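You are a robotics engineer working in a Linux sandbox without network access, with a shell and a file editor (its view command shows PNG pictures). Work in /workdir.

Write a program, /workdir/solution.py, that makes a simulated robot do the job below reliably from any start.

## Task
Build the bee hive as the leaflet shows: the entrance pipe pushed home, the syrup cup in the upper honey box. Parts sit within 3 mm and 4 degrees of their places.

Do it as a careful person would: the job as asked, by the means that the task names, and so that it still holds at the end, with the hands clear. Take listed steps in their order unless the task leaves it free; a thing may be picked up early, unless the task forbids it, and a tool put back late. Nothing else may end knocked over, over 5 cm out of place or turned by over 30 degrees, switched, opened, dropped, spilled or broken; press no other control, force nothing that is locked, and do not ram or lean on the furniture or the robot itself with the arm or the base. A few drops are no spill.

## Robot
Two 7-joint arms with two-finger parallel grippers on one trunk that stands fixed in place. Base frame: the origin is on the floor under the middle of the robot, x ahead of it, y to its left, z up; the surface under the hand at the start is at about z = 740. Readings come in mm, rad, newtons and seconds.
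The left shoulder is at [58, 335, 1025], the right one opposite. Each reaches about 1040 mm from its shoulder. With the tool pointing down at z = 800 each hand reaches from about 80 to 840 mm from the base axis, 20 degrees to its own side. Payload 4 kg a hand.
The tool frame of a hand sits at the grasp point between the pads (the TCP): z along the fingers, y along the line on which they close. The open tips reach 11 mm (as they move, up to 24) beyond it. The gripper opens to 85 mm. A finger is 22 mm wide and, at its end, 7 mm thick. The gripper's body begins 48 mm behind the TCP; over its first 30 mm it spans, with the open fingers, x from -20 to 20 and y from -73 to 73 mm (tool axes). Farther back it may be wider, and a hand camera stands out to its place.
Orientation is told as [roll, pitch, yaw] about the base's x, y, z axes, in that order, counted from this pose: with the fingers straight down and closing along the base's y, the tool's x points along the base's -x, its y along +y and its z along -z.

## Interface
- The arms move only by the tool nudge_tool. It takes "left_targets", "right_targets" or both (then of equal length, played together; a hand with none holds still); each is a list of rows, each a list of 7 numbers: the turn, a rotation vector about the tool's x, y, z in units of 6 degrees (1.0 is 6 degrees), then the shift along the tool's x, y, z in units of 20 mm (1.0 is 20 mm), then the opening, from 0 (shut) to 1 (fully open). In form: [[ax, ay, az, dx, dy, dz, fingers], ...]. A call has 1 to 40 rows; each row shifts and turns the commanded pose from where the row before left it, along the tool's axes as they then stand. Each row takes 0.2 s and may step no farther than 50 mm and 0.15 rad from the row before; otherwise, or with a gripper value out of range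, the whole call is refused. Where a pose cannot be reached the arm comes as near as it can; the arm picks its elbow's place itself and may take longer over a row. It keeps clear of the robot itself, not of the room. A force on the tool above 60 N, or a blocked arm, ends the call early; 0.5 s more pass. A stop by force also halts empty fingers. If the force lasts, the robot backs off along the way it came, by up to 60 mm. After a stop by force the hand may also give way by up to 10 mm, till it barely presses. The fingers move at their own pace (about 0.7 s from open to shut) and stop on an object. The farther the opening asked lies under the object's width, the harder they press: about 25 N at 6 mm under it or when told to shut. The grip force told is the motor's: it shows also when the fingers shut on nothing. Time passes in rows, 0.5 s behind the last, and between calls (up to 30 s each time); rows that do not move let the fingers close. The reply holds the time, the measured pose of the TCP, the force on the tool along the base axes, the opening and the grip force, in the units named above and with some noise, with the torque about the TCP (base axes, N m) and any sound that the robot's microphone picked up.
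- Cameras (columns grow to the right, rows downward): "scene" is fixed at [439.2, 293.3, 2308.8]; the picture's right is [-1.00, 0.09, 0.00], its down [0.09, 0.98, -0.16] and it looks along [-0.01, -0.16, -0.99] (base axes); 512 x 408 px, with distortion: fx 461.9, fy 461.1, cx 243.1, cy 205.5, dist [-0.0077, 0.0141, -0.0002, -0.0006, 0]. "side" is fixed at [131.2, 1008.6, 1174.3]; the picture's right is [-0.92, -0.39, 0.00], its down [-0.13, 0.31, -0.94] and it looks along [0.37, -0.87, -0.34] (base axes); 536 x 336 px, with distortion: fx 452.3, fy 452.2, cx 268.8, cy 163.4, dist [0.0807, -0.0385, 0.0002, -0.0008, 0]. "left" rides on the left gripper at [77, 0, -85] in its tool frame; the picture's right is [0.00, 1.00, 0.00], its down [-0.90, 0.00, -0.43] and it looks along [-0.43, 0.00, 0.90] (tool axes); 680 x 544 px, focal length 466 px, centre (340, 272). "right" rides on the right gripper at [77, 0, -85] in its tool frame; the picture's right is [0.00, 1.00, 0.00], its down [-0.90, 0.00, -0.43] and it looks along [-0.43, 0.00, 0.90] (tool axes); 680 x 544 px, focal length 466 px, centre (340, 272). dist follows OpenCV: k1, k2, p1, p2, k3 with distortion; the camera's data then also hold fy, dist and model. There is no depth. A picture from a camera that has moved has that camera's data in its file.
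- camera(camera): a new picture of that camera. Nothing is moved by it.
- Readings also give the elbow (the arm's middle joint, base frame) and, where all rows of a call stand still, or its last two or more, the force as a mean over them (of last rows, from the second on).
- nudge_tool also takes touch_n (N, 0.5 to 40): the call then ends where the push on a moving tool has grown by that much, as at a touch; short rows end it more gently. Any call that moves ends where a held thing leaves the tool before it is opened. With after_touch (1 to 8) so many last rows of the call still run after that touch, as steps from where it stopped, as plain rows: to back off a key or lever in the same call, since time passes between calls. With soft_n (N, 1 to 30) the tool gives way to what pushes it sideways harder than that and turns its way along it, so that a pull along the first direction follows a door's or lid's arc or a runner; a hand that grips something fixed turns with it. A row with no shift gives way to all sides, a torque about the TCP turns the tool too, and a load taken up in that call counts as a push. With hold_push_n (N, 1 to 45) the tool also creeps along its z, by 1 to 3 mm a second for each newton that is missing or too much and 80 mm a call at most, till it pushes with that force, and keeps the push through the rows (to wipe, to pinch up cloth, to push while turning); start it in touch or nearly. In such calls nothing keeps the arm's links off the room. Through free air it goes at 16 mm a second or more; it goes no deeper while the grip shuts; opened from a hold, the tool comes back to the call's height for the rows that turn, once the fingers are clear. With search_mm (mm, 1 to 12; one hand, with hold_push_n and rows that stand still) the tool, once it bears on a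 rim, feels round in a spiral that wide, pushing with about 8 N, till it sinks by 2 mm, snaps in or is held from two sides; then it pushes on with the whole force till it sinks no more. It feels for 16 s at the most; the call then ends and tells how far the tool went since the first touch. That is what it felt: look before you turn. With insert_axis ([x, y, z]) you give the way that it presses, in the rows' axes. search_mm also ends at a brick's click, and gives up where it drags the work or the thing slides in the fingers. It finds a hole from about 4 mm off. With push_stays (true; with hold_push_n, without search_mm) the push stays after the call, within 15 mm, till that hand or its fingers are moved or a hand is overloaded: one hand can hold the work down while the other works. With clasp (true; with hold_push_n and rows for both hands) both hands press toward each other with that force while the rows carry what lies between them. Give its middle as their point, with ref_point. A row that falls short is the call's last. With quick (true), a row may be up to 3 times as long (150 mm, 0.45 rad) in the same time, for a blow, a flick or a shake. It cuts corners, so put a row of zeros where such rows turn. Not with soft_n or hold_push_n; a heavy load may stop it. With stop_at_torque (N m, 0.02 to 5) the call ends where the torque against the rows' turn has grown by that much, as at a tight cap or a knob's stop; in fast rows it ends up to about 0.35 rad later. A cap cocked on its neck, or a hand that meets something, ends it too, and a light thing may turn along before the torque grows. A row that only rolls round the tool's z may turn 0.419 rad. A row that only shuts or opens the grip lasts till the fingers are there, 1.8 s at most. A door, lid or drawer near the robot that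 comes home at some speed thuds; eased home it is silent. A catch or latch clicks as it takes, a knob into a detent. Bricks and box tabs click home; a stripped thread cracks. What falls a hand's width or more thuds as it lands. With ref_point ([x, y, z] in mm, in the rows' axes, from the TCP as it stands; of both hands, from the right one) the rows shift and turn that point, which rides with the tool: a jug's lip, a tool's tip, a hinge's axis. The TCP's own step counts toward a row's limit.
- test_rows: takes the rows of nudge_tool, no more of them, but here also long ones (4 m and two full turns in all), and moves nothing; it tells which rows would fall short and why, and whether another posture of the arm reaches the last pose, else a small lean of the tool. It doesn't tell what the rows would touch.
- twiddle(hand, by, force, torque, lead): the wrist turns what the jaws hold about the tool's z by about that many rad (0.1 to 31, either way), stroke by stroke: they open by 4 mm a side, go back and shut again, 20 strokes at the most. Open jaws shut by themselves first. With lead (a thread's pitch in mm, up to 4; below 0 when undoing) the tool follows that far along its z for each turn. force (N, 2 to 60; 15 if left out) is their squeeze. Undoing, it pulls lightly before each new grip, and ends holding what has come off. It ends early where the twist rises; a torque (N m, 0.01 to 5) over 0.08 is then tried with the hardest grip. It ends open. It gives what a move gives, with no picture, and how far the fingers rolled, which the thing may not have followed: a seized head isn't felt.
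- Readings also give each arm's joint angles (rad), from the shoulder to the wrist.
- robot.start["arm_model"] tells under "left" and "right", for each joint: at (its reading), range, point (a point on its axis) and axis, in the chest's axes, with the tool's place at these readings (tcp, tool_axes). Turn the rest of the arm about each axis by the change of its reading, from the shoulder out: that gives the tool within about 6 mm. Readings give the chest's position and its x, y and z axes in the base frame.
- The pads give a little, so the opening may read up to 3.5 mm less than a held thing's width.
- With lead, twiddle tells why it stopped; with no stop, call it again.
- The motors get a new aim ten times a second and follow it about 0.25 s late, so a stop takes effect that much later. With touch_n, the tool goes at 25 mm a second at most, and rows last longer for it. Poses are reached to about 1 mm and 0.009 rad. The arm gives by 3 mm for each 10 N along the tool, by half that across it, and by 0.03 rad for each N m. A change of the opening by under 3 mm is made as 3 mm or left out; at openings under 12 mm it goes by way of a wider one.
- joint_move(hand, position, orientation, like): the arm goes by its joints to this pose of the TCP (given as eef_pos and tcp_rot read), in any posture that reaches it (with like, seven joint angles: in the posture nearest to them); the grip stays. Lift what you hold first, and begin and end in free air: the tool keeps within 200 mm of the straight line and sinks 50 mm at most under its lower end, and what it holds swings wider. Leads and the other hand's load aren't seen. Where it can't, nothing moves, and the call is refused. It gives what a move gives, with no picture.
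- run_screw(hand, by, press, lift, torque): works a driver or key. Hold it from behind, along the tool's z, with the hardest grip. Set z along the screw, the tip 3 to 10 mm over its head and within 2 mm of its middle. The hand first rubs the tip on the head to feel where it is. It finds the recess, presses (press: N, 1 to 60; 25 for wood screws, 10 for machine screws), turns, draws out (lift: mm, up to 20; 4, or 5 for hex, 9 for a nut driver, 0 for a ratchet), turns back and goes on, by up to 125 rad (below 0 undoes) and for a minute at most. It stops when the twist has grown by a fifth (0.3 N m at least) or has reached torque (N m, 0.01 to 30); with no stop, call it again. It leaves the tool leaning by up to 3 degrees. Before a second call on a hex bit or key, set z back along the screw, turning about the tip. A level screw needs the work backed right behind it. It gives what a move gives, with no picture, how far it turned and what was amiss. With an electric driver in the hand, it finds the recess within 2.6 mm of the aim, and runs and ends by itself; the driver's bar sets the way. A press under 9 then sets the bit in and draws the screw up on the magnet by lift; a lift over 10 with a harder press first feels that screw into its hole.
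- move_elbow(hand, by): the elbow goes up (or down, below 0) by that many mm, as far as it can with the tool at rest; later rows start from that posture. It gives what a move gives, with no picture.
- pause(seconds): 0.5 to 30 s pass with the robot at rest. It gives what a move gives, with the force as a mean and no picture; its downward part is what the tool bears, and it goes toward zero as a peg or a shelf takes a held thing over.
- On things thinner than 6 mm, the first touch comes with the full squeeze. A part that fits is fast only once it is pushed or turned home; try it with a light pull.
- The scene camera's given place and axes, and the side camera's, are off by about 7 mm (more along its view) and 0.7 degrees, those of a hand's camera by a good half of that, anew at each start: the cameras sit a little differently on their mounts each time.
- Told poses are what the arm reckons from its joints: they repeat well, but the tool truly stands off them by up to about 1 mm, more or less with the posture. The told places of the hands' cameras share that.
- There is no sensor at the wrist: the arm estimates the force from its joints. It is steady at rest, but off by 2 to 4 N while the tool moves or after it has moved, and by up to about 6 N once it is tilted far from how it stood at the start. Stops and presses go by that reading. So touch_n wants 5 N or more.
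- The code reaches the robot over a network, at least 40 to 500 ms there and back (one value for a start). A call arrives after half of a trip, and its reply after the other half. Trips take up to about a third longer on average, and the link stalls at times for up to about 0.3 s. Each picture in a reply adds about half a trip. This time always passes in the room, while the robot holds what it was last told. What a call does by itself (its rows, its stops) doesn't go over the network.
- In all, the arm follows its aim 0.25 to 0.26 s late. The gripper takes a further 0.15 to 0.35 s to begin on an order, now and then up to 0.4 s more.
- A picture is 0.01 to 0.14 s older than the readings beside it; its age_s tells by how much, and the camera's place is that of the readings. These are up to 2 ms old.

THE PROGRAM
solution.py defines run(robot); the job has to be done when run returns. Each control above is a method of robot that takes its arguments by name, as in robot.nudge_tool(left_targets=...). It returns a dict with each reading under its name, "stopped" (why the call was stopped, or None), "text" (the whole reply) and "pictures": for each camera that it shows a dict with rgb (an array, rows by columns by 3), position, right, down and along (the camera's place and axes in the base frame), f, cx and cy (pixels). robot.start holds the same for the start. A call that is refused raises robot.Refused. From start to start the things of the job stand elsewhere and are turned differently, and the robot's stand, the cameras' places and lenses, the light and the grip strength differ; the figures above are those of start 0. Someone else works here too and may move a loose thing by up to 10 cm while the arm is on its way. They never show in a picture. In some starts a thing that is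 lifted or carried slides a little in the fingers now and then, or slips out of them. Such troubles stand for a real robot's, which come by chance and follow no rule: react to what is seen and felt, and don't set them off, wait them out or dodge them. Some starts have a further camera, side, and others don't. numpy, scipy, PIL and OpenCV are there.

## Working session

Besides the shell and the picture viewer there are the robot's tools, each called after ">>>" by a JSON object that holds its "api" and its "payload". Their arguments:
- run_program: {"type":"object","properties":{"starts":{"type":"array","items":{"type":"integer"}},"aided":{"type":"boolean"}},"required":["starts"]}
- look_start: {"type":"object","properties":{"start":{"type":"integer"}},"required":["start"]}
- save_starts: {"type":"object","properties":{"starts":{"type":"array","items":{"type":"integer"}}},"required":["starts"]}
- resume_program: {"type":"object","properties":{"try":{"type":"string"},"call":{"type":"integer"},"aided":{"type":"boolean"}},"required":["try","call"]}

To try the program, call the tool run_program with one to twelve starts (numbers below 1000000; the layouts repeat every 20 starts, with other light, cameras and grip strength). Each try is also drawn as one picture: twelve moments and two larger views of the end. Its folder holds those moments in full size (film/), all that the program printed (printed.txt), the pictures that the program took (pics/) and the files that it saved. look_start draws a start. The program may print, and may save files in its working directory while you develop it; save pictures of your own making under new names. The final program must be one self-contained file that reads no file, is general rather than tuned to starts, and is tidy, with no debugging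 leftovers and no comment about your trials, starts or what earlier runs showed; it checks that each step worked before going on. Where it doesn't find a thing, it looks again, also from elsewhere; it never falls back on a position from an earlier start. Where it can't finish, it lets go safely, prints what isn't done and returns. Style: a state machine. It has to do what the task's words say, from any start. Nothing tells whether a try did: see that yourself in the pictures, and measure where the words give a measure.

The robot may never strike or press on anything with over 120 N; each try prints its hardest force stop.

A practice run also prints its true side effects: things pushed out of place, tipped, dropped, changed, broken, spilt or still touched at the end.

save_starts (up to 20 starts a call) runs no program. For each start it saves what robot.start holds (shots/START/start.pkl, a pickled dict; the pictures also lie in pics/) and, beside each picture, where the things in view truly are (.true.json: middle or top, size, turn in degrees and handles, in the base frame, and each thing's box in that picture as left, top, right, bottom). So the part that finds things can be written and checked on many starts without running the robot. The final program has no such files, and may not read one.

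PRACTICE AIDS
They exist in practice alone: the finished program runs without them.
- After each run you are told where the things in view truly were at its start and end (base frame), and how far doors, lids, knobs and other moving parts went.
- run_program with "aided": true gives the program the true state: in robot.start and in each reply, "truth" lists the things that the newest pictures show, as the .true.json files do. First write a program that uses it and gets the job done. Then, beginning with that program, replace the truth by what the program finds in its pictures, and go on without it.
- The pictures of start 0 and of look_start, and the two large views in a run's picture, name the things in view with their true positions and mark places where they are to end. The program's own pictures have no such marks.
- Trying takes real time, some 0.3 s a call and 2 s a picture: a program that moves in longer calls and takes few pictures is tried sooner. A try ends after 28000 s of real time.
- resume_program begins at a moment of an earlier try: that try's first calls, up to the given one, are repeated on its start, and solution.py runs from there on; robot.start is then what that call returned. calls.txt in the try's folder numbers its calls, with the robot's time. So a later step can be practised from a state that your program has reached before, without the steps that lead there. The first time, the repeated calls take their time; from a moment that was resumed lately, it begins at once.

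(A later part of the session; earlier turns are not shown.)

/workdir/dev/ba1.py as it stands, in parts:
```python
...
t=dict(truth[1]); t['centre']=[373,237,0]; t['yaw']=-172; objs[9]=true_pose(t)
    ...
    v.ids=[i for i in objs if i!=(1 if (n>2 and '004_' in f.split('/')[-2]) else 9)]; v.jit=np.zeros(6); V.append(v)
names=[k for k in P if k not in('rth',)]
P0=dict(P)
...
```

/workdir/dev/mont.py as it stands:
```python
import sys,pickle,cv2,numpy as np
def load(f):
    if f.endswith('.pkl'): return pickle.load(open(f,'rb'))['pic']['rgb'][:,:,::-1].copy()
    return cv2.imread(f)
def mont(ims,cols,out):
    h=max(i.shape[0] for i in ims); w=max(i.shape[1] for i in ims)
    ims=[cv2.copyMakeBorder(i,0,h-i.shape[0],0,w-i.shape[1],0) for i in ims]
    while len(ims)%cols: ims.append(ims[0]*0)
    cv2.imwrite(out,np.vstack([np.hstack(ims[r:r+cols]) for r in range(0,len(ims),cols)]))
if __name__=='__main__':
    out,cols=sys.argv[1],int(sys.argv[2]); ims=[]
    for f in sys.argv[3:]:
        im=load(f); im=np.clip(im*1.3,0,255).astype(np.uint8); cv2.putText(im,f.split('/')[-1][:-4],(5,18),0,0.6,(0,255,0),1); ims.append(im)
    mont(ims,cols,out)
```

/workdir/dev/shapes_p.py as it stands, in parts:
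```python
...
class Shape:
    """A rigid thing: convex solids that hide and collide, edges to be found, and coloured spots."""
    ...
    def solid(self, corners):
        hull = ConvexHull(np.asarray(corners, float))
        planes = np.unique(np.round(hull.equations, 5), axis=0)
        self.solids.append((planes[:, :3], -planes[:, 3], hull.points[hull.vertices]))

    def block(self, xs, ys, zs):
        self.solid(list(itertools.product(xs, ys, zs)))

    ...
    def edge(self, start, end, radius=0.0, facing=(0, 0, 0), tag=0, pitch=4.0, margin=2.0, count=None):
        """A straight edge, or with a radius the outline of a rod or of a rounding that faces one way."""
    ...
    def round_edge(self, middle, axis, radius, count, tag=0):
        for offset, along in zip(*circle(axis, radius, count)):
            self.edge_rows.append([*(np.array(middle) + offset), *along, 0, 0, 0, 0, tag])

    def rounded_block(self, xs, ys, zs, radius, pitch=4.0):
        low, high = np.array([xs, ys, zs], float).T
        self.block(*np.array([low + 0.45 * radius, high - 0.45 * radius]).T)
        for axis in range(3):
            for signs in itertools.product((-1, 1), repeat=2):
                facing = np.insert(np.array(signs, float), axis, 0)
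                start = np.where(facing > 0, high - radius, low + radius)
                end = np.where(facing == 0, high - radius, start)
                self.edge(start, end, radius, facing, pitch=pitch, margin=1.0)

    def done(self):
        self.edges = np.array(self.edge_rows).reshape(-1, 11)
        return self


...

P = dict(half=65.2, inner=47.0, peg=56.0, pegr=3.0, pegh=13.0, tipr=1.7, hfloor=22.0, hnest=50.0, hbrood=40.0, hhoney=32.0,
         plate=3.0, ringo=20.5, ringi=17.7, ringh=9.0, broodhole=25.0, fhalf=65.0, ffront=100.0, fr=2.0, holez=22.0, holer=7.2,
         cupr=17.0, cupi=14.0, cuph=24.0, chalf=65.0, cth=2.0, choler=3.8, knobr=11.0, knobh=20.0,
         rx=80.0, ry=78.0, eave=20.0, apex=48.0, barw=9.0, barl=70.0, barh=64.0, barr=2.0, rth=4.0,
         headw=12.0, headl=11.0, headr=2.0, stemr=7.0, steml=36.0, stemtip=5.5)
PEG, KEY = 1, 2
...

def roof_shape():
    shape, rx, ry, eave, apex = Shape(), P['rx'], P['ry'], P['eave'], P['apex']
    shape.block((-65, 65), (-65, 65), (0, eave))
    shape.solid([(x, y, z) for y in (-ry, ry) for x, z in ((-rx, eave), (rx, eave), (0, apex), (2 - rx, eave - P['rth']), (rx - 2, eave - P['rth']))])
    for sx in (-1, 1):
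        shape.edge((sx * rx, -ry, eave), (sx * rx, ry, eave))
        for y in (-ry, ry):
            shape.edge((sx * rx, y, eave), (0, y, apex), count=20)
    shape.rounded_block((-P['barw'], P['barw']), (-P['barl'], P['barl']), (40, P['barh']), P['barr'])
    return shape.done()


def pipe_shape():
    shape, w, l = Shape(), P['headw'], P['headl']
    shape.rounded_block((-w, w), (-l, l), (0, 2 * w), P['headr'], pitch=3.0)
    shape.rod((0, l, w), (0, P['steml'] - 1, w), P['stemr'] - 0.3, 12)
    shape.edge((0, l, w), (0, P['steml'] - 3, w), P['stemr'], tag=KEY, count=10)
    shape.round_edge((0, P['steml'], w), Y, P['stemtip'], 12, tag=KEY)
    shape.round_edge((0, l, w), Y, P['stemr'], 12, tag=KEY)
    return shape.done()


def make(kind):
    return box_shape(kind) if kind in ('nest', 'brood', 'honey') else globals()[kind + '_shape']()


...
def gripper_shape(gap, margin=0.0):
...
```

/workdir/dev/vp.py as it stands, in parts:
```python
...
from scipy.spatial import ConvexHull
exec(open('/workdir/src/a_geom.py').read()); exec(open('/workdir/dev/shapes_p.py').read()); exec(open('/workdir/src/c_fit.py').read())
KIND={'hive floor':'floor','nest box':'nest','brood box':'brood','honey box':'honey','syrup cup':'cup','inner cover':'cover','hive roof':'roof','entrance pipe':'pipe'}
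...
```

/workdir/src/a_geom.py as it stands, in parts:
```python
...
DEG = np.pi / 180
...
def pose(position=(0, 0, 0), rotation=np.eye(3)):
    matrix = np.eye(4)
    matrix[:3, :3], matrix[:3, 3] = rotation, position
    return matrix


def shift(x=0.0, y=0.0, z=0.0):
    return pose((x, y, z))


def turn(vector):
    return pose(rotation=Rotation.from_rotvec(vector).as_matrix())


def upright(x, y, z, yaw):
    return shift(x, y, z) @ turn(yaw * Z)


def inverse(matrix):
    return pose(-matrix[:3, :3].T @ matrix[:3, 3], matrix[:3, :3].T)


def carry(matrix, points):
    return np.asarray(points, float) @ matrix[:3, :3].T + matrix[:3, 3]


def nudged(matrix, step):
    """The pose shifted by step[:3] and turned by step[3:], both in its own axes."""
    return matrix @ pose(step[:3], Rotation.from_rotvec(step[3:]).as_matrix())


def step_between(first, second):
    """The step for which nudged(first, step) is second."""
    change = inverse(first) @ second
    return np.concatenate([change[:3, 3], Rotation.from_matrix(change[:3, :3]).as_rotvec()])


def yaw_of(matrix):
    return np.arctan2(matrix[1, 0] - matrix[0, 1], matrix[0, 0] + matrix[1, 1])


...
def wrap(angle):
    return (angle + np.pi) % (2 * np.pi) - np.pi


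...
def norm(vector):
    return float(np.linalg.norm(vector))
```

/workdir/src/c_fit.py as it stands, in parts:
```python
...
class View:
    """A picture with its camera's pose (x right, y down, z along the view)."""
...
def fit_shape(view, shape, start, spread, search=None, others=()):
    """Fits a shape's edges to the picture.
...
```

View /tmp/z.png

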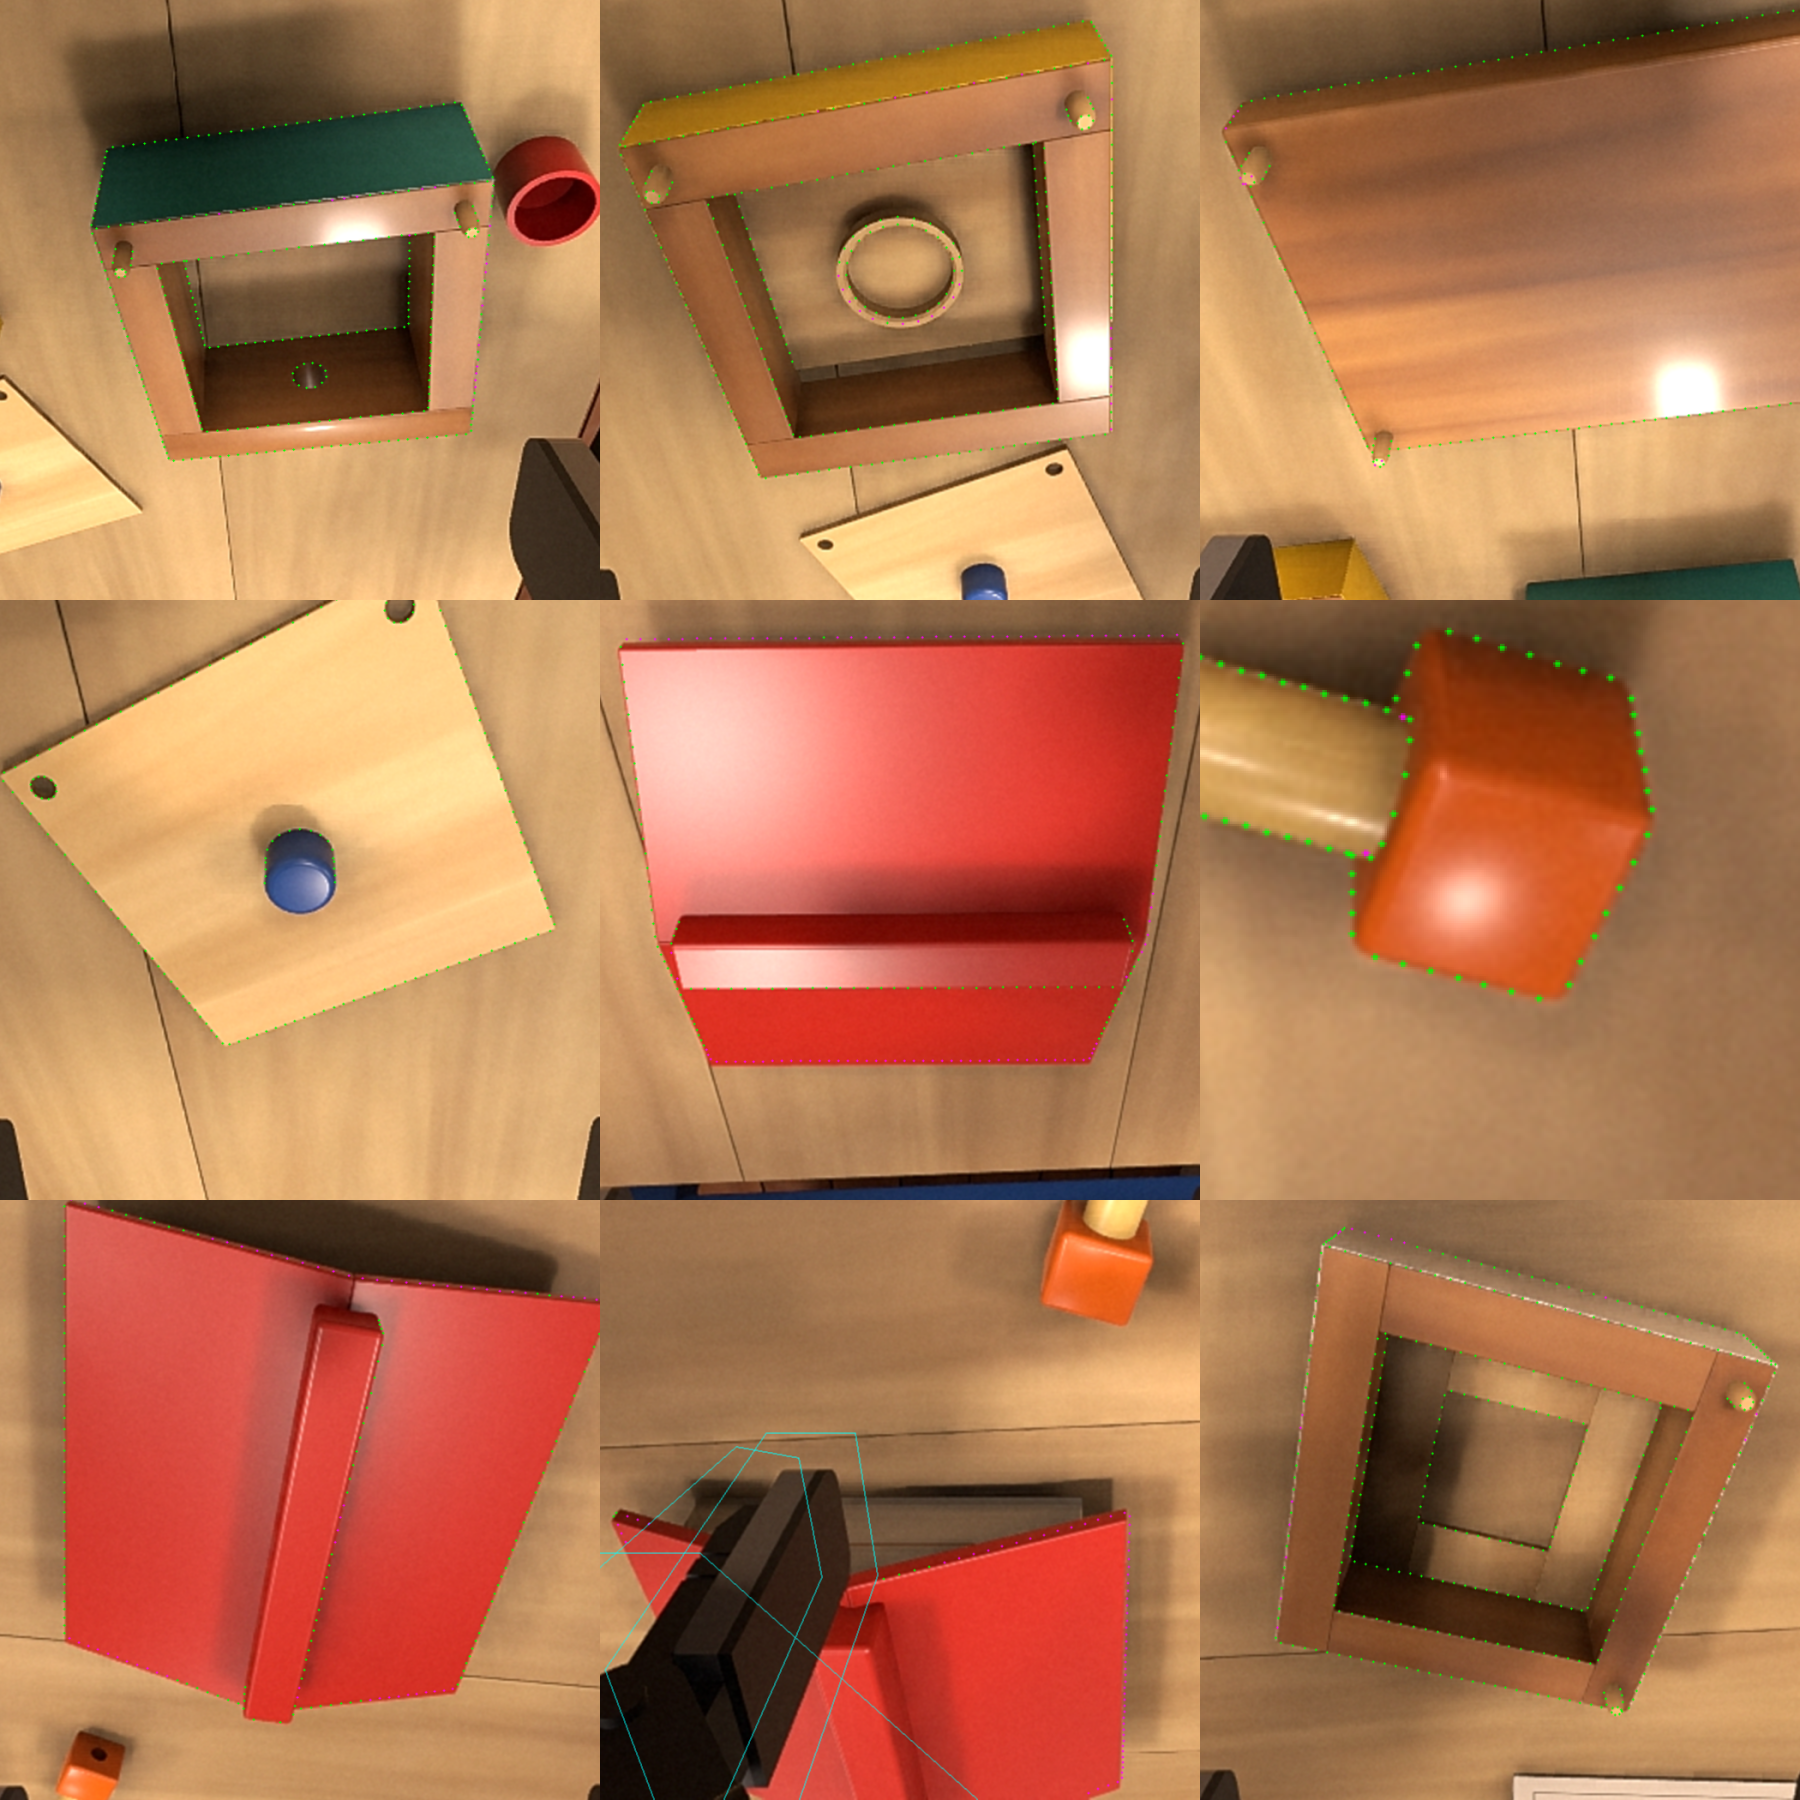

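```bash
cd /workdir; python3 - <<'EOF'
s=open('dev/shapes_p.py').read()
s=s.replace('''    def rounded_block(self, xs, ys, zs, radius, pitch=4.0):
        low, high = np.array([xs, ys, zs], float).T
        self.block(*np.array([low + 0.45 * radius, high - 0.45 * radius]).T)
''','''    def rounded_block(self, xs, ys, zs, radius, pitch=4.0, frame=np.eye(4)):
        low, high = np.array([xs, ys, zs], float).T
        self.solid(carry(frame, list(itertools.product(*zip(low + 0.45 * radius, high - 0.45 * radius)))))
''').replace('''                self.edge(start, end, radius, facing, pitch=pitch, margin=1.0)''','''                self.edge(*carry(frame, [start, end]), radius, frame[:3, :3] @ facing, pitch=pitch, margin=1.0)''')
a=s.index('def roof_shape'); b=s.index('def pipe_shape')
s=s[:a]+'''def roof_shape():
    shape = Shape()
    shape.block((-65, 65), (-65, 65), (0, 20))
    shape.solid([(x, y, z) for y in (-65, 65) for x, z in ((-65, 20), (65, 20), (0, 45))])
    for flip in (0, np.pi):
        frame = turn(flip * Z) @ shift(z=P['apex']) @ turn(P['slope'] * DEG * Y)
        shape.rounded_block((-0.5, P['rx']), (-P['ry'], P['ry']), (-P['rth'], 0), 0.6, frame=frame)
    shape.rounded_block((-P['barw'], P['barw']), (-P['barl'], P['barl']), (40, P['barh']), P['barr'])
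    return shape.done()


'''+s[b:]
s=s.replace("rx=80.0, ry=78.0, eave=20.0, apex=48.0,","rx=85.6, ry=78.0, slope=20.5, apex=50.5,")
s=s.replace("hnest=50.0, hbrood=40.0, hhoney=32.0","hnest=49.3, hbrood=39.2, hhoney=31.2").replace("holez=22.0","holez=23.5").replace("cth=2.0","cth=3.0")
open('dev/shapes_p.py','w').write(s)
s=open('dev/ba1.py').read().replace("not in('rth',)","not in()")
open('dev/ba1.py','w').write(s)
EOF
python3 dev/ba1.py | cut -c1-1000 | head -4
cat > src/e_arm.py <<'EOF'
# ---------------------------------------------------------------- arms

DOWN = turn(np.pi * Y)
OPEN = 85.0
UPPER_ARM, FOREARM, WRIST_TO_TCP = 420.8, 314.3, 309.5


def tool_pose(position, yaw, lean=0.0):
    """A tool that points down with its camera toward yaw, its wrist leaning away from the camera by lean."""
    return upright(*position, yaw + np.pi) @ turn(lean * Y) @ DOWN


def split(tool):
    """The tool's orientation as the camera's heading and a swing out of the vertical."""
    level = tool @ inverse(DOWN)
    heading = yaw_of(level) + np.pi
    swing = Rotation.from_matrix((turn((np.pi - heading) * Z) @ level)[:3, :3]).as_rotvec()
    return heading, swing


class Arm:
    """One arm with its gripper and hand camera."""

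    def __init__(self, rig, name):
        self.rig, self.name, self.side = rig, name, 1 if name == "left" else -1
        chest = pose(rig.reading["chest position"], np.array(rig.reading["chest axes"]).T)
        self.shoulder = carry(chest, rig.reading["arm_model"][name]["point"][1])
        self.aim, self.opening = self.tool(), OPEN
        self.mount = np.zeros(6)

    def read(self, what):
        return np.array(self.rig.reading[f"{self.name}_{what}"], float)

    def tool(self):
        rotation = Rotation.from_euler("xyz", self.read("tcp_rot")).as_matrix()
        return pose(self.read("eef_pos"), rotation) @ DOWN

    def gap(self):
        return float(self.read("finger_gap"))

    def bearing(self, tool):
        wrist = carry(tool, -WRIST_TO_TCP * Z) - self.shoulder
        return np.arctan2(wrist[1], wrist[0])

    def roll(self, tool):
        """The wrist's roll from the middle of its range, where the camera faces away from the shoulder."""
        return wrap(split(tool)[0] - self.bearing(tool))

    def line(self, start, end, pitch=40.0, swing_pitch=0.13):
        """Poses from start to end that roll the way round that the wrist allows."""
        (_, swing), (_, end_swing) = split(start), split(end)
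        heading, end_heading = (self.bearing(tool) + self.roll(tool) for tool in (start, end))
        if norm(step_between(start, end)[3:]) < 0.3 and norm(end[:3, 3] - start[:3, 3]) < 150:
            end_heading = heading + wrap(end_heading - heading)
        turning = abs(end_heading - heading) + norm(end_swing - swing)
        count = int(np.ceil(max(norm(end[:3, 3] - start[:3, 3]) / pitch, turning / swing_pitch, 1)))
        return [upright(*(start[:3, 3] + k * (end - start)[:3, 3]), heading + k * (end_heading - heading) + np.pi)
                @ turn(swing + k * (end_swing - swing)) @ DOWN for k in np.arange(1, count + 1) / count]

    def rows(self, poses):
        steps = map(step_between, [self.aim] + poses[:-1], poses)
        return [[*map(float, step[3:] / (6 * DEG)), *map(float, step[:3] / 20), self.opening / OPEN] for step in steps]

    def play(self, poses, **options):
        """Runs through the poses; returns why the arm stopped early, or None."""
        for first in range(0, len(poses), 40):
            batch, before = poses[first:first + 40], self.aim
            stopped = self.rig.call("nudge_tool", **{f"{self.name}_targets": self.rows(batch)}, **options)["stopped"]
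            self.aim = self.tool() if stopped or options.get("hold_push_n") else batch[-1]
            if stopped:
                return stopped
        return None

    def move(self, *waypoints, pitch=40.0, **options):
        poses = []
        for waypoint in waypoints:
            poses += self.line(poses[-1] if poses else self.aim, waypoint, pitch)
        return self.play(poses, **options)

    def grip(self, opening):
        self.opening = opening
        self.play([self.aim])


EOF
cat > dev/exp_common.py <<'EOF'
import pickle
from scipy.spatial import ConvexHull
KIND={'hive floor':'floor','nest box':'nest','brood box':'brood','honey box':'honey','syrup cup':'cup','inner cover':'cover','hive roof':'roof','entrance pipe':'pipe'}
def true_pose(t):
    k=KIND[t['name']]; T=upright(t['centre'][0],t['centre'][1],740 if t['foot_top_z'][0]<742 else t['foot_top_z'][0],t['yaw']*DEG)
    if k=='floor': T=T@shift(0,17.5,0)
    if k=='pipe': T=T@shift(0,-12.5,0)
    return T
U=np.array([1,1,1,57.3,57.3,57.3])
class Rig:
    def __init__(s,robot):
        s.robot=robot; s.reading=dict(robot.start); s.n=0
    def call(s,m,**k):
        r=getattr(s.robot,m)(**k); s.reading.update(r)
        if r.get('stopped'): print('   STOP',r['stopped'][:150])
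        for l in r['text'].split('\n'):
            if 'sound' in l or 'heard' in l or 'click' in l or 'thud' in l: print('   ',l)
        return r
    def look(s,arm,name=''):
        r=s.call('camera',camera=arm.name); v=View(r['pictures'][arm.name],arm.mount); v.hiders=[(gripper_shape(arm.gap(),2),arm.tool())]
        s.n+=1; pickle.dump({'pic':r['pictures'][arm.name],'truth':r.get('truth'),'hand':arm.name,'read':{k:v for k,v in s.reading.items() if k not in('pictures',)}}, open(f'p{s.n:03d}_{name}.pkl','wb'))
        return v
    def true(s,name):
        return [true_pose(t) for t in s.reading['truth'] if t['name']==name][0]
def st(arm,msg,T=None):
    print(msg,'err',np.round(step_between(arm.aim if T is None else T,arm.tool())*U,2),'F',arm.read('force'),'gap',arm.gap(),'t',arm.rig.reading['t'])
SR=np.array([[6,0,0,0,0,0],[0,6,0,0,0,0],[0,0,0,0,0,2*DEG]])
def fit(v,k,T,spread=(3,3,.3,.002,.002,.05),others=(),search=SR):
    r=fit_shape(v,make(k),T,np.array(spread),search,others); print('  fit',k,np.round(step_between(T,r.place)*U,2),round(r.support,2),r.count); return r.place
def settle(arm,T,n=3):
    for i in range(n):
        arm.play([nudged(arm.aim,step_between(arm.tool(),T))]*2); st(arm,'  settle',T)
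EOF
cat > dev/exp1.py <<'EOF'
def run(robot):
    rig=Rig(robot); L,R=Arm(rig,'left'),Arm(rig,'right')
    L.mount=np.array([-0.55,-1.34,-1.25,-0.16,0.05,0.22])/U; R.mount=np.array([-3.19,-0.26,-4.37,-0.14,-0.15,0.22])/U
    floor,nest,pipe=rig.true('hive floor'),rig.true('nest box'),rig.true('entrance pipe')
    for a in (L,R):
        T=tool_pose((400,a.side*380,1050),0)
        r=rig.call('joint_move',hand=a.name,position=[400,a.side*380,1050],orientation=[0,0,np.pi],like=[0,.4,0,1.6,0,1.2,0]); a.aim=T; st(a,'jm'); print(a.read('joint angles'))
    print(r['text'][-300:])
    r=robot.test_rows(left_targets=L.rows([tool_pose((700,380,1050),0),tool_pose((850,380,1050),0)])); print({k:v for k,v in r.items() if k!='pictures'})
    r=robot.test_rows(left_targets=L.rows([tool_pose((600,380,1050),0)])); print(r['text'])
    T=tool_pose((470,0,900),0); L.opening=45; L.move(T); st(L,'view')
    for i in range(2): rig.call('pause',seconds=.5); st(L,'pause')
    settle(L,T)
    v=rig.look(L,'floor'); floor=fit(v,'floor',floor)
    G=tool_pose((0,56,49.3-1),np.pi)
    for i in range(3):
        L.move(shift(z=90)@nest@G); v=rig.look(L,'nest'); n2=rig.true('nest box'); d=norm(n2[:2,3]-nest[:2,3]); nest=fit(v,'nest',n2)
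        if d>5: continue
        L.move(shift(z=45)@nest@G); v=rig.look(L,'nest'); n2=rig.true('nest box'); d=norm(n2[:2,3]-nest[:2,3]); nest=fit(v,'nest',n2)
        if d<5: break
    L.move(nest@G,touch_n=10); st(L,'down'); L.grip(0); st(L,'grip')
    L.move(shift(z=70)@L.aim); st(L,'lift')
    goal=floor@shift(z=22)
    L.move(shift(z=48)@goal@G); L.move(shift(z=20)@goal@G)
    v=rig.look(L,'hover'); n=fit(v,'nest',L.tool()@inverse(G),(3,3,3,.03,.03,.03)); G=inverse(n)@L.tool()
    floor=fit(v,'floor',floor,others=[(make('nest'),n)]) 
    settle(L,shift(z=16)@goal@G)
    L.move(shift(z=-3)@L.aim@pose()@shift(z=16),touch_n=8,pitch=4); st(L,'placed',goal@G)
    L.grip(30); st(L,'released',goal@G)
    v=rig.look(L,'placed'); nest=fit(v,'nest',goal,(3,3,3,.03,.03,.03))
    L.move(shift(z=120)@L.aim); L.move(tool_pose((400,380,1050),0))
    # pipe
    R.opening=50; GP=tool_pose((0,-2,12+14),-np.pi/2)
    print('rolls',R.roll(pipe@GP)/DEG,R.roll(nest@shift(0,-76,11.5)@GP)/DEG)
    R.move(shift(z=60)@pipe@GP); v=rig.look(R,'pipe'); pipe=fit(v,'pipe',rig.true('entrance pipe'))
    R.move(pipe@GP,touch_n=10); R.grip(0); st(R,'grip pipe'); R.move(shift(z=110)@R.aim)
    v=rig.look(R,'pipeheld'); p=fit(v,'pipe',R.tool()@inverse(GP),(3,3,3,.03,.03,.03)); GP=inverse(p)@R.tool()
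    home=nest@shift(0,-65-11,23.5-12)
    R.move(shift(z=90)@home@shift(y=-20)@GP); v=rig.look(R,'hole'); nest=fit(v,'nest',nest,others=[(make('pipe'),R.tool()@inverse(GP))])
    home=nest@shift(0,-65-11,23.5-12)
    R.move(shift(z=90)@home@shift(y=-32)@GP,home@shift(y=-32)@GP); settle(R,home@shift(y=-30)@GP,2)
    v=rig.look(R,'prepush'); fit(v,'nest',nest,others=[(make('pipe'),R.tool()@inverse(GP))])
    # free push first
    for i in range(6):
        R.move(shift(*(5*nest[:3,1]))@R.aim); st(R,'push',home@GP)
        v=rig.look(R,'push'); fit(v,'nest',nest,others=[(make('pipe'),R.tool()@inverse(GP))],search=np.diag([3,12,0,0,0,.05])[[0,1,5]]); fit(v,'pipe',R.tool()@inverse(GP),(3,3,3,.03,.03,.03),search=None)
EOF
cat src/a_geom.py dev/shapes_p.py src/c_fit.py src/e_arm.py dev/exp_common.py dev/exp1.py > solution.py
```

```text
{'left': array([-0.64, -1.22, -1.53, -0.16,  0.07,  0.21]), 'right': array([-3.54, -0.72, -4.67, -0.19, -0.09,  0.23])}
0 0.58; 1 0.267; 2 0.239; 3 0.207; 4 0.204; 5 0.172; 6 0.169; 7 0.167; 8 0.166; {'half': 65.1, 'inner': 47.05, 'peg': 55.97, 'pegr': 2.98, 'pegh': 13.28, 'tipr': 1.81, 'hfloor': 21.93, 'hnest': 49.19, 'hbrood': 38.96, 'hhoney': 31.12, 'plate': 3.13, 'ringo': 20.72, 'ringi': 17.78, 'ringh': 9.27, 'broodhole': 25.06, 'fhalf': 64.67, 'ffront': 100.24, 'fr': 2.74, 'holez': 23.41, 'holer': 7.36, 'cupr': 17.0, 'cupi': 14.28, 'cuph': 23.51, 'chalf': 64.88, 'cth': 3.17, 'choler': 3.67, 'knobr': 10.67, 'knobh': 20.0, 'rx': 84.98, 'ry': 77.85, 'slope': 18.86, 'apex': 49.65, 'barw': 8.91, 'barl': 69.82, 'barh': 63.49, 'barr': 2.41, 'rth': 5.85, 'headw': 11.73, 'headl': 10.78, 'headr': 1.42, 'stemr': 6.95, 'steml': 36.0, 'stemtip': 4.98}
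{'left': array([-0.56, -1.35, -1.26, -0.16,  0.05,  0.22]), 'right': array([-3.2 , -0.15, -4.34, -0.12, -0.15,  0.21])}
jit [0.07  0.085 0.103 0.017 0.013 0.011]
```

>>> {"api": "run_program", "payload": {"starts": [2], "aided": true}}

```text
start 2: the program ran to its end; ended at 74 s after 53 calls; force stops 0; side effects: hive entrance is still touched; picture: runs/006_start2/film.png
truly, at the start (base frame, mm): hive floor middle [431.0, -11.0, 757.0], turned -81.0 degrees; nest box middle [401.0, 165.0, 771.0], turned -173.0 degrees; brood box middle [556.0, -206.0, 766.0], turned -14.0 degrees; honey box middle [389.0, -228.0, 762.0], turned -84.0 degrees; honey box middle [579.0, 221.0, 762.0], turned -170.0 degrees; syrup cup middle [283.0, 194.0, 752.0], turned 29.0 degrees; inner cover middle [539.0, 396.0, 750.0], turned -153.0 degrees; hive roof middle [547.0, -446.0, 772.0], turned 90.0 degrees; entrance pipe middle [373.0, -372.0, 752.0], turned 72.0 degrees; hive leaflet middle [804.0, 7.0, 873.0], turned -92.0 degrees
truly, at the end (base frame, mm): hive floor middle [452.0, -8.0, 757.0], turned -81.0 degrees; nest box middle [470.0, -5.0, 793.0], turned -81.0 degrees; brood box middle [556.0, -206.0, 766.0], turned -14.0 degrees; honey box middle [389.0, -228.0, 762.0], turned -84.0 degrees; honey box middle [579.0, 221.0, 762.0], turned -170.0 degrees; syrup cup middle [283.0, 194.0, 752.0], turned 29.0 degrees; inner cover middle [539.0, 396.0, 750.0], turned -153.0 degrees; hive roof middle [547.0, -446.0, 772.0], turned 90.0 degrees; entrance pipe middle [383.0, -18.0, 781.0], turned -81.0 degrees; hive leaflet middle [804.0, 7.0, 873.0], turned -92.0 degrees
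5 -0.01 -0.02  0.44] 0.81 232
down err [ 0.04 -0.69 -0.36 -0.13  0.02  0.25] F [ 0.4 -0.5  1.9] gap 45.1 t 29.6
grip err [ 0.14 -0.68 -0.66 -0.13  0.02  0.25] F [ 0.5 -0.2  1.1] gap 18.1 t 31.1
lift err [ 0.18 -0.17 -0.46 -0.3   0.02  0.25] F [ 0.9  0.2 -0.4] gap 18.1 t 32.2
  fit nest [-0.26 -0.17 -0.58 -0.23  0.14  0.06] 0.79 115
  fit floor [ 3.33  0.02  0.   -0.    0.    0.29] 0.94 31
  settle err [ 0.44  0.06 -0.16 -0.25  0.15  0.19] F [ 0.7 -0.4 -0.7] gap 18.1 t 37.6
  settle err [-0.76 -0.73  0.44  0.03  0.03 -0.16] F [ 0.5  0.3 -1. ] gap 18.1 t 38.6
  settle err [ 0.22  0.13 -0.46 -0.14  0.03  0.3 ] F [ 0.9 -0.1 -1.2] gap 18.1 t 39.6
placed err [-0.28  0.76  0.04  0.09  0.03  0.25] F [0.  0.  6.6] gap 18.1 t 41.3
released err [-0.26  0.66 -0.06  0.09  0.03  0.25] F [ 1.5 -0.9  1.3] gap 30.3 t 43.3
  fit nest [ 0.1   0.53  0.37 -0.17  0.13 -0.25] 0.79 143
rolls -10.75175906227002 143.61259712432593
  fit pipe [-0.47 -0.29 -0.13  0.   -0.    0.07] 0.83 69
grip pipe err [-0.28 -0.14 -0.13 -0.12 -0.23 -0.25] F [-0.1 -0.2  1.5] gap 24.1 t 55.5
  fit pipe [ 0.15 -0.24 -0.42  0.23  0.05 -0.01] 0.84 26
  fit nest [ 0.57 -0.3  -0.46 -0.   -0.01  0.04] 0.81 105
  settle err [-0.1  -0.39 -0.8   0.07 -0.08  0.1 ] F [0.  0.1 0.5] gap 24.1 t 66.1
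  settle err [-0.2  -0.4   0.2   0.07  0.43  0.04] F [-0.1  0.   1.2] gap 24.1 t 67.2
  fit nest [0. 0. 0. 0. 0. 0.] 0.0 0
push err [24.96  0.19  0.19  0.07  0.43  0.04] F [-1.2  0.4  0.9] gap 24.1 t 68.2
  fit nest [0. 0. 0. 0. 0. 0.] 0.0 0
  fit pipe [ 0.06  1.4  -1.49 -0.48 -0.11  0.27] 0.42 25
push err [ 2.293e+01  1.900e-01  4.700e-01  7.000e-02  6.000e-01 -1.000e-02] F [-6.  -1.2  3.4] gap 24.1 t 69.3
  fit nest [0. 0. 0. 0. 0. 0.] 0.0 0
  fit pipe [ 0.23  1.25 -0.98 -0.34 -0.19  0.2 ] 0.39 25
push err [ 1.792e+01  5.400e-01  7.400e-01  7.000e-02  7.200e-01 -1.000e-02] F [-5.6  0.3  1.9] gap 24.1 t 70.4
  fit nest [0. 0. 0. 0. 0. 0.] 0.0 0
  fit pipe [ 0.43  1.79 -1.67 -0.47  0.1   0.  ] 0.43 25
push err [12.43  0.72  1.11  0.18  0.6  -0.02] F [-3.2 -1.3  1.1] gap 24.1 t 71.4
  fit nest [0. 0. 0. 0. 0. 0.] 0.0 0
  fit pipe [-0.12  0.94 -2.   -0.31  0.11 -0.12] 0.53 25
push err [ 7.5  -0.12  0.87  0.07  0.6  -0.01] F [-4.3 -0.5  0.5] gap 24.1 t 72.5
  fit nest [0. 0. 0. 0. 0. 0.] 0.0 0
  fit pipe [ 0.06  1.33 -1.79 -0.39  0.05  0.08] 0.46 25
push err [ 2.25  0.5   1.04  0.07  0.6  -0.01] F [-4.   0.1  1.7] gap 24.1 t 73.5
  fit nest [0. 0. 0. 0. 0. 0.] 0.0 0
  fit pipe [ 0.17  0.88 -1.15 -0.51  0.03  0.04] 0.43 25
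```

```bash
cd /workdir; R=runs/006_start2; sed -n 1,32p $R/printed.txt | cut -c1-900; ls $R; python3 dev/mont.py /tmp/z.png 3 $R/*hover* $R/*pipeheld* $R/*hole* $R/*prepush* $(ls $R/*_push* | sed -n '2p;6p')
```

```text
jm err [-0.1   0.    0.1  -0.17 -0.11 -0.09] F [ 1.  -0.6  0.7] gap 85.1 t 7.9
[-0.278  0.103 -0.14   1.74   0.012  1.302  0.133]
jm err [ 0.7  -0.1  -0.2   0.    0.    0.02] F [0.1 0.8 1.3] gap 85.1 t 15.5
[-0.318  0.106 -0.188  1.737  0.021  1.302  0.124]
.1, 0.8, 1.3]
right_moment: [-0.09, 0.05, 0.19]
right_finger_gap: 85.1
right_grasp_force: 0.0
right_joint angles: [-0.318, 0.106, -0.188, 1.737, 0.021, 1.302, 0.124]
right_elbow: [99.1, -348.9, 1442.9]
chest position: [0.1, 0.1, 1024.9]
chest axes: [[1.0, 0.0, 0.0], [0.0, 1.0, 0.0], [0.0, 0.0, 1.0]]
{'stopped': None, 'text': 'left hand would fall short: row 2 (row 2: joint 4, 6 at its end (1 is at the shoulder); short by 138.0 mm and 0.0 rad; no clear posture reaches the last pose from here)', 'left hand would fall short': 'row 2 (row 2: joint 4, 6 at its end (1 is at the shoulder); short by 138.0 mm and 0.0 rad; no clear posture reaches the last pose from here)', 'truth': [{'name': 'hive floor', 'centre': [431.0, -11.0, 757.0], 'size': [130.0, 165.0, 35.0], 'yaw': -81.0, 'tilt': 0, 'foot_top_z': [740.0, 775.0]}, {'name': 'nest box', 'centre': [401.0, 165.0, 771.0], 'size': [130.0, 130.0, 63.0], 'yaw': -173.0, 'tilt': 0, 'foot_top_z': [740.0, 803.0]}, {'name': 'brood box', 'centre': [556.0, -206.0, 766.0], 'size': [130.0, 130.0, 53.0], 'yaw': -14.0, 'tilt': 0, 'foot_top_z': [740.0, 793.0]}, {'name': 'honey box', 'centre': [389.0, -228.0, 762.0], 'size': [130.0, 130.0, 45.0], 'yaw': 
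every row is in reach
view err [ 1.   -0.2   0.3   0.11 -0.17 -0.09] F [-0.4 -1.   0.9] gap 45.1 t 18.6
pause err [ 0.7  -0.8  -0.3  -0.17 -0.11 -0.09] F [-0.4 -0.5  0.9] gap 45.1 t 19.7
pause err [ 0.7  -0.8  -0.3  -0.17 -0.11 -0.09] F [-0.4 -0.4  0.9] gap 45.1 t 20.8
  settle err [-0.1   0.8  -0.4  -0.17 -0.11 -0.09] F [ 0.  -0.7  0.9] gap 45.1 t 21.9
  settle err [ 0.1  -0.4   0.1   0.52  0.29 -0.09] F [ 0.  -1.1  0.6] gap 45.1 t 22.9
  settle err [-0.3   0.1   0.3  -0.17 -0.12  0.38] F [0.7 0.3 0.4] gap 45.1 t 23.9
  fit floor [ 0.09 -0.2  -0.3   0.03 -0.01 -0.22] 0.72 142
  fit nest [ 0.19 -0.3   0.16 -0.03  0.01  0.42] 0.76 309
  fit nest [-0.02 -0.35  0.25 -0.01 -0.02  0.44] 0.81 232
down err [ 0.04 -0.69 -0.36 -0.13  0.02  0.25] F [ 0.4 -0.5  1.9] gap 45.1 t 29.6
grip err [ 0.14 -0.68 -0.66 -0.13  0.02  0.25] F [ 0.5 -0.2  1.1] gap 18.1 t 31.1
lift err [ 0.18 -0.17 -0.46 -0.3   0.02  0.25] F [ 0.9  0.2 -0.4] gap 18.1 t 32.2
  fit nest [-0.26 -0.17 -0.58 -0.23  0.14  0.06] 0.79 115
  fit floor [ 3.33  0.02  0.   -0.    0.    0.29] 0.94 31
  settle err [ 0.44  0.06 -0.16 -0.25  0.15  0.19] F [ 0.7 -0.4 -0.7] gap 18.1 t 37.6
  settle err [-0.76 -0.73  0.44  0.03  0.03 -0.16] F [ 0.5  0.3 -1. ] gap 18.1 t 38.6
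  settle err [ 0.22  0.13 -0.46 -0.14  0.03  0.3 ] F [ 0.9 -0.1 -1.2] gap 18.1 t 39.6
placed err [-0.28  0.76  0.04  0.09  0.03  0.25] F [0.  0.  6.6] gap 18.1 t 41.3
calls.txt
film
film.png
p001_floor.pkl
p002_nest.pkl
p003_nest.pkl
p004_hover.pkl
p005_placed.pkl
p006_pipe.pkl
p007_pipeheld.pkl
p008_hole.pkl
p009_prepush.pkl
p010_push.pkl
p011_push.pkl
p012_push.pkl
p013_push.pkl
p014_push.pkl
p015_push.pkl
pics
printed.txt
solution.py
```

View /tmp/z.png

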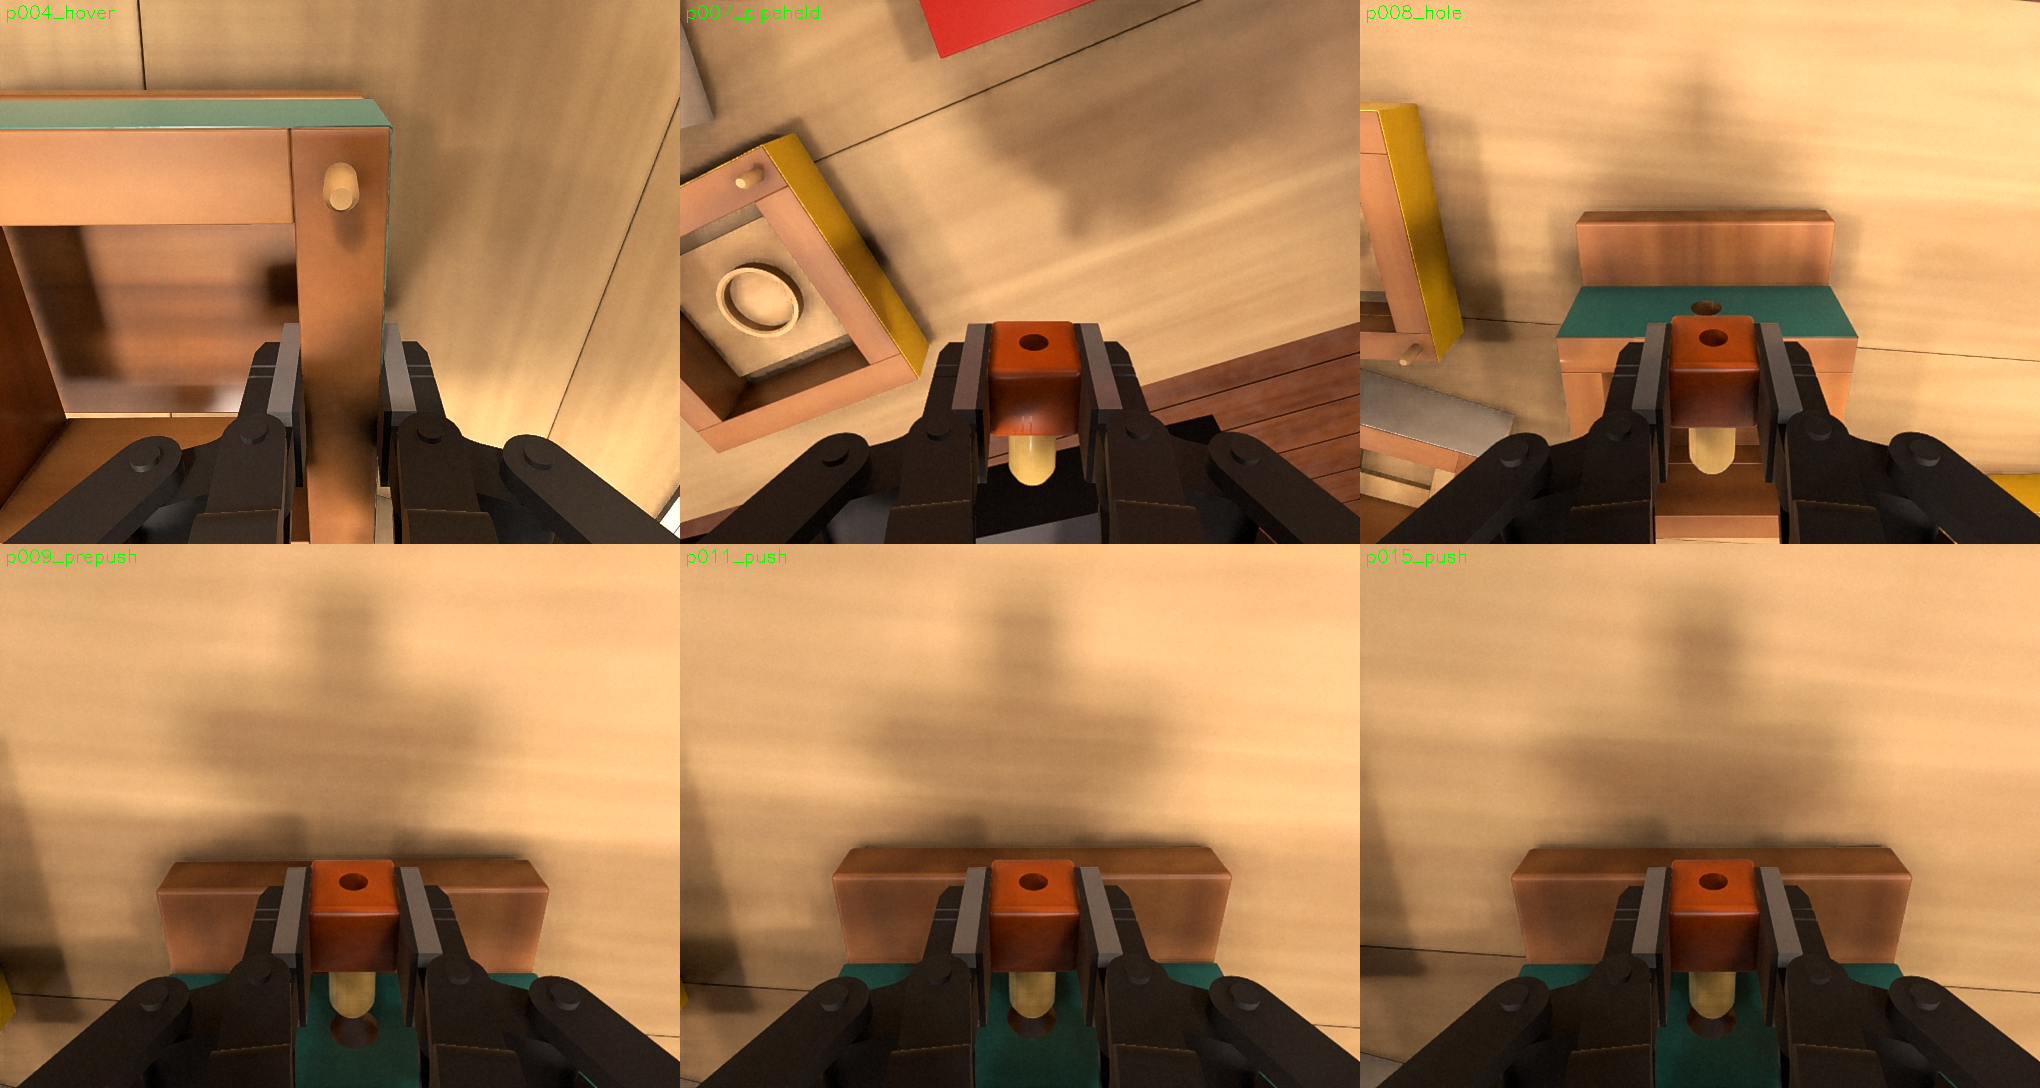

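```bash
cd /workdir; python3 - <<'EOF'
s=open('dev/shapes_p.py').read()
s=s.replace("""    shape.round_edge((0, l, w), Y, P['stemr'], 12, tag=KEY)
""","""    shape.round_edge((0, l, w), Y, P['stemr'], 12, tag=KEY)
    shape.round_edge((0, P['steml'] - P['taper'], w), Y, P['stemr'], 1, tag=KEY)
    shape.round_edge((0, -l, w), Y, P['bore'], 16, tag=KEY)
""").replace("stemtip=5.5","stemtip=5.0, bore=4.0, taper=3.0").replace("pitch=3.0)","pitch=2.0)").replace("headw=12.0, headl=11.0, headr=2.0","headw=11.85, headl=10.85, headr=1.5")
s=s.replace("rx=85.6, ry=78.0, slope=20.5, apex=50.5,","rx=85.0, ry=77.9, slope=18.9, apex=49.7,").replace("rth=4.0","rth=5.8").replace("barh=64.0","barh=63.6").replace("fr=2.0","fr=2.7").replace("fhalf=65.0","fhalf=64.8")
s=s.replace("    shape.round_edge((0, P['steml'] - P['taper'], w), Y, P['stemr'], 1, tag=KEY)\n","")
open('dev/shapes_p.py','w').write(s)
s=open('dev/exp1.py').read()
a=s.index("    print(r['text'][-300:])"); b=s.index("    T=tool_pose((470,0,900)")
s=s[:a]+s[b:]
s=s.replace("    for i in range(2): rig.call('pause',seconds=.5); st(L,'pause')\n    settle(L,T)\n","")
s=s.replace("    floor=fit(v,'floor',floor,others=[(make('nest'),n)]) \n","").replace("settle(L,shift(z=16)@goal@G)","L.move(shift(z=16)@goal@G)")
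s=s.replace("    L.move(shift(z=120)@L.aim); L.move(tool_pose((400,380,1050),0))\n","    L.grip(0); st(L,'hold')\n")
a=s.index("    R.move(shift(z=90)@home@shift(y=-32)@GP")
s=s[:a]+'''    R.move(shift(z=90)@home@shift(y=-32)@GP,home@shift(y=-32)@GP); st(R,'pre')
    SP=np.array([[0,4,0,0,0,0],[0,0,5,0,0,0],[0,0,0,.1,0,0]])
    v=rig.look(R,'prepush'); v.hiders=[(gripper_shape(R.gap(),0),R.tool())]; p=fit(v,'pipe',R.tool()@inverse(GP),(.3,3,3,.05,.005,.005),search=SP); GP=inverse(p)@R.tool()
    R.move(home@shift(y=-28)@GP)
    rig.look(L,'holder')
    for i in range(13):
        R.move(shift(*(3*nest[:3,1]))@R.aim); st(R,'push',home@GP); print('     holder F',L.read('force'),np.round(step_between(L.aim,L.tool())*U,2))
        if i%4==0:
            v=rig.look(R,'push'); v.hiders=[(gripper_shape(R.gap(),0),R.tool())]; fit(v,'pipe',R.tool()@inverse(GP),(.3,3,3,.05,.005,.005),search=SP)
        if abs(R.read('force')[0])>42: break
    R.move(shift(*(-3*nest[:3,1]))@R.aim); R.grip(45); R.move(shift(z=100)@R.aim); L.grip(40); L.move(shift(z=100)@L.aim); L.move(tool_pose((400,380,1050),0))
    R.move(shift(*(-30*nest[:3,1]))@R.aim); v=rig.look(R,'end'); nest=fit(v,'nest',nest); fit(v,'pipe',nest@shift(0,-76,11.5),(3,3,3,.03,.03,.03),others=[(make('nest'),nest)])
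'''
open('dev/exp1.py','w').write(s)
EOF
cat src/a_geom.py dev/shapes_p.py src/c_fit.py src/e_arm.py dev/exp_common.py dev/exp1.py > solution.py
```

```text
(no output)
```

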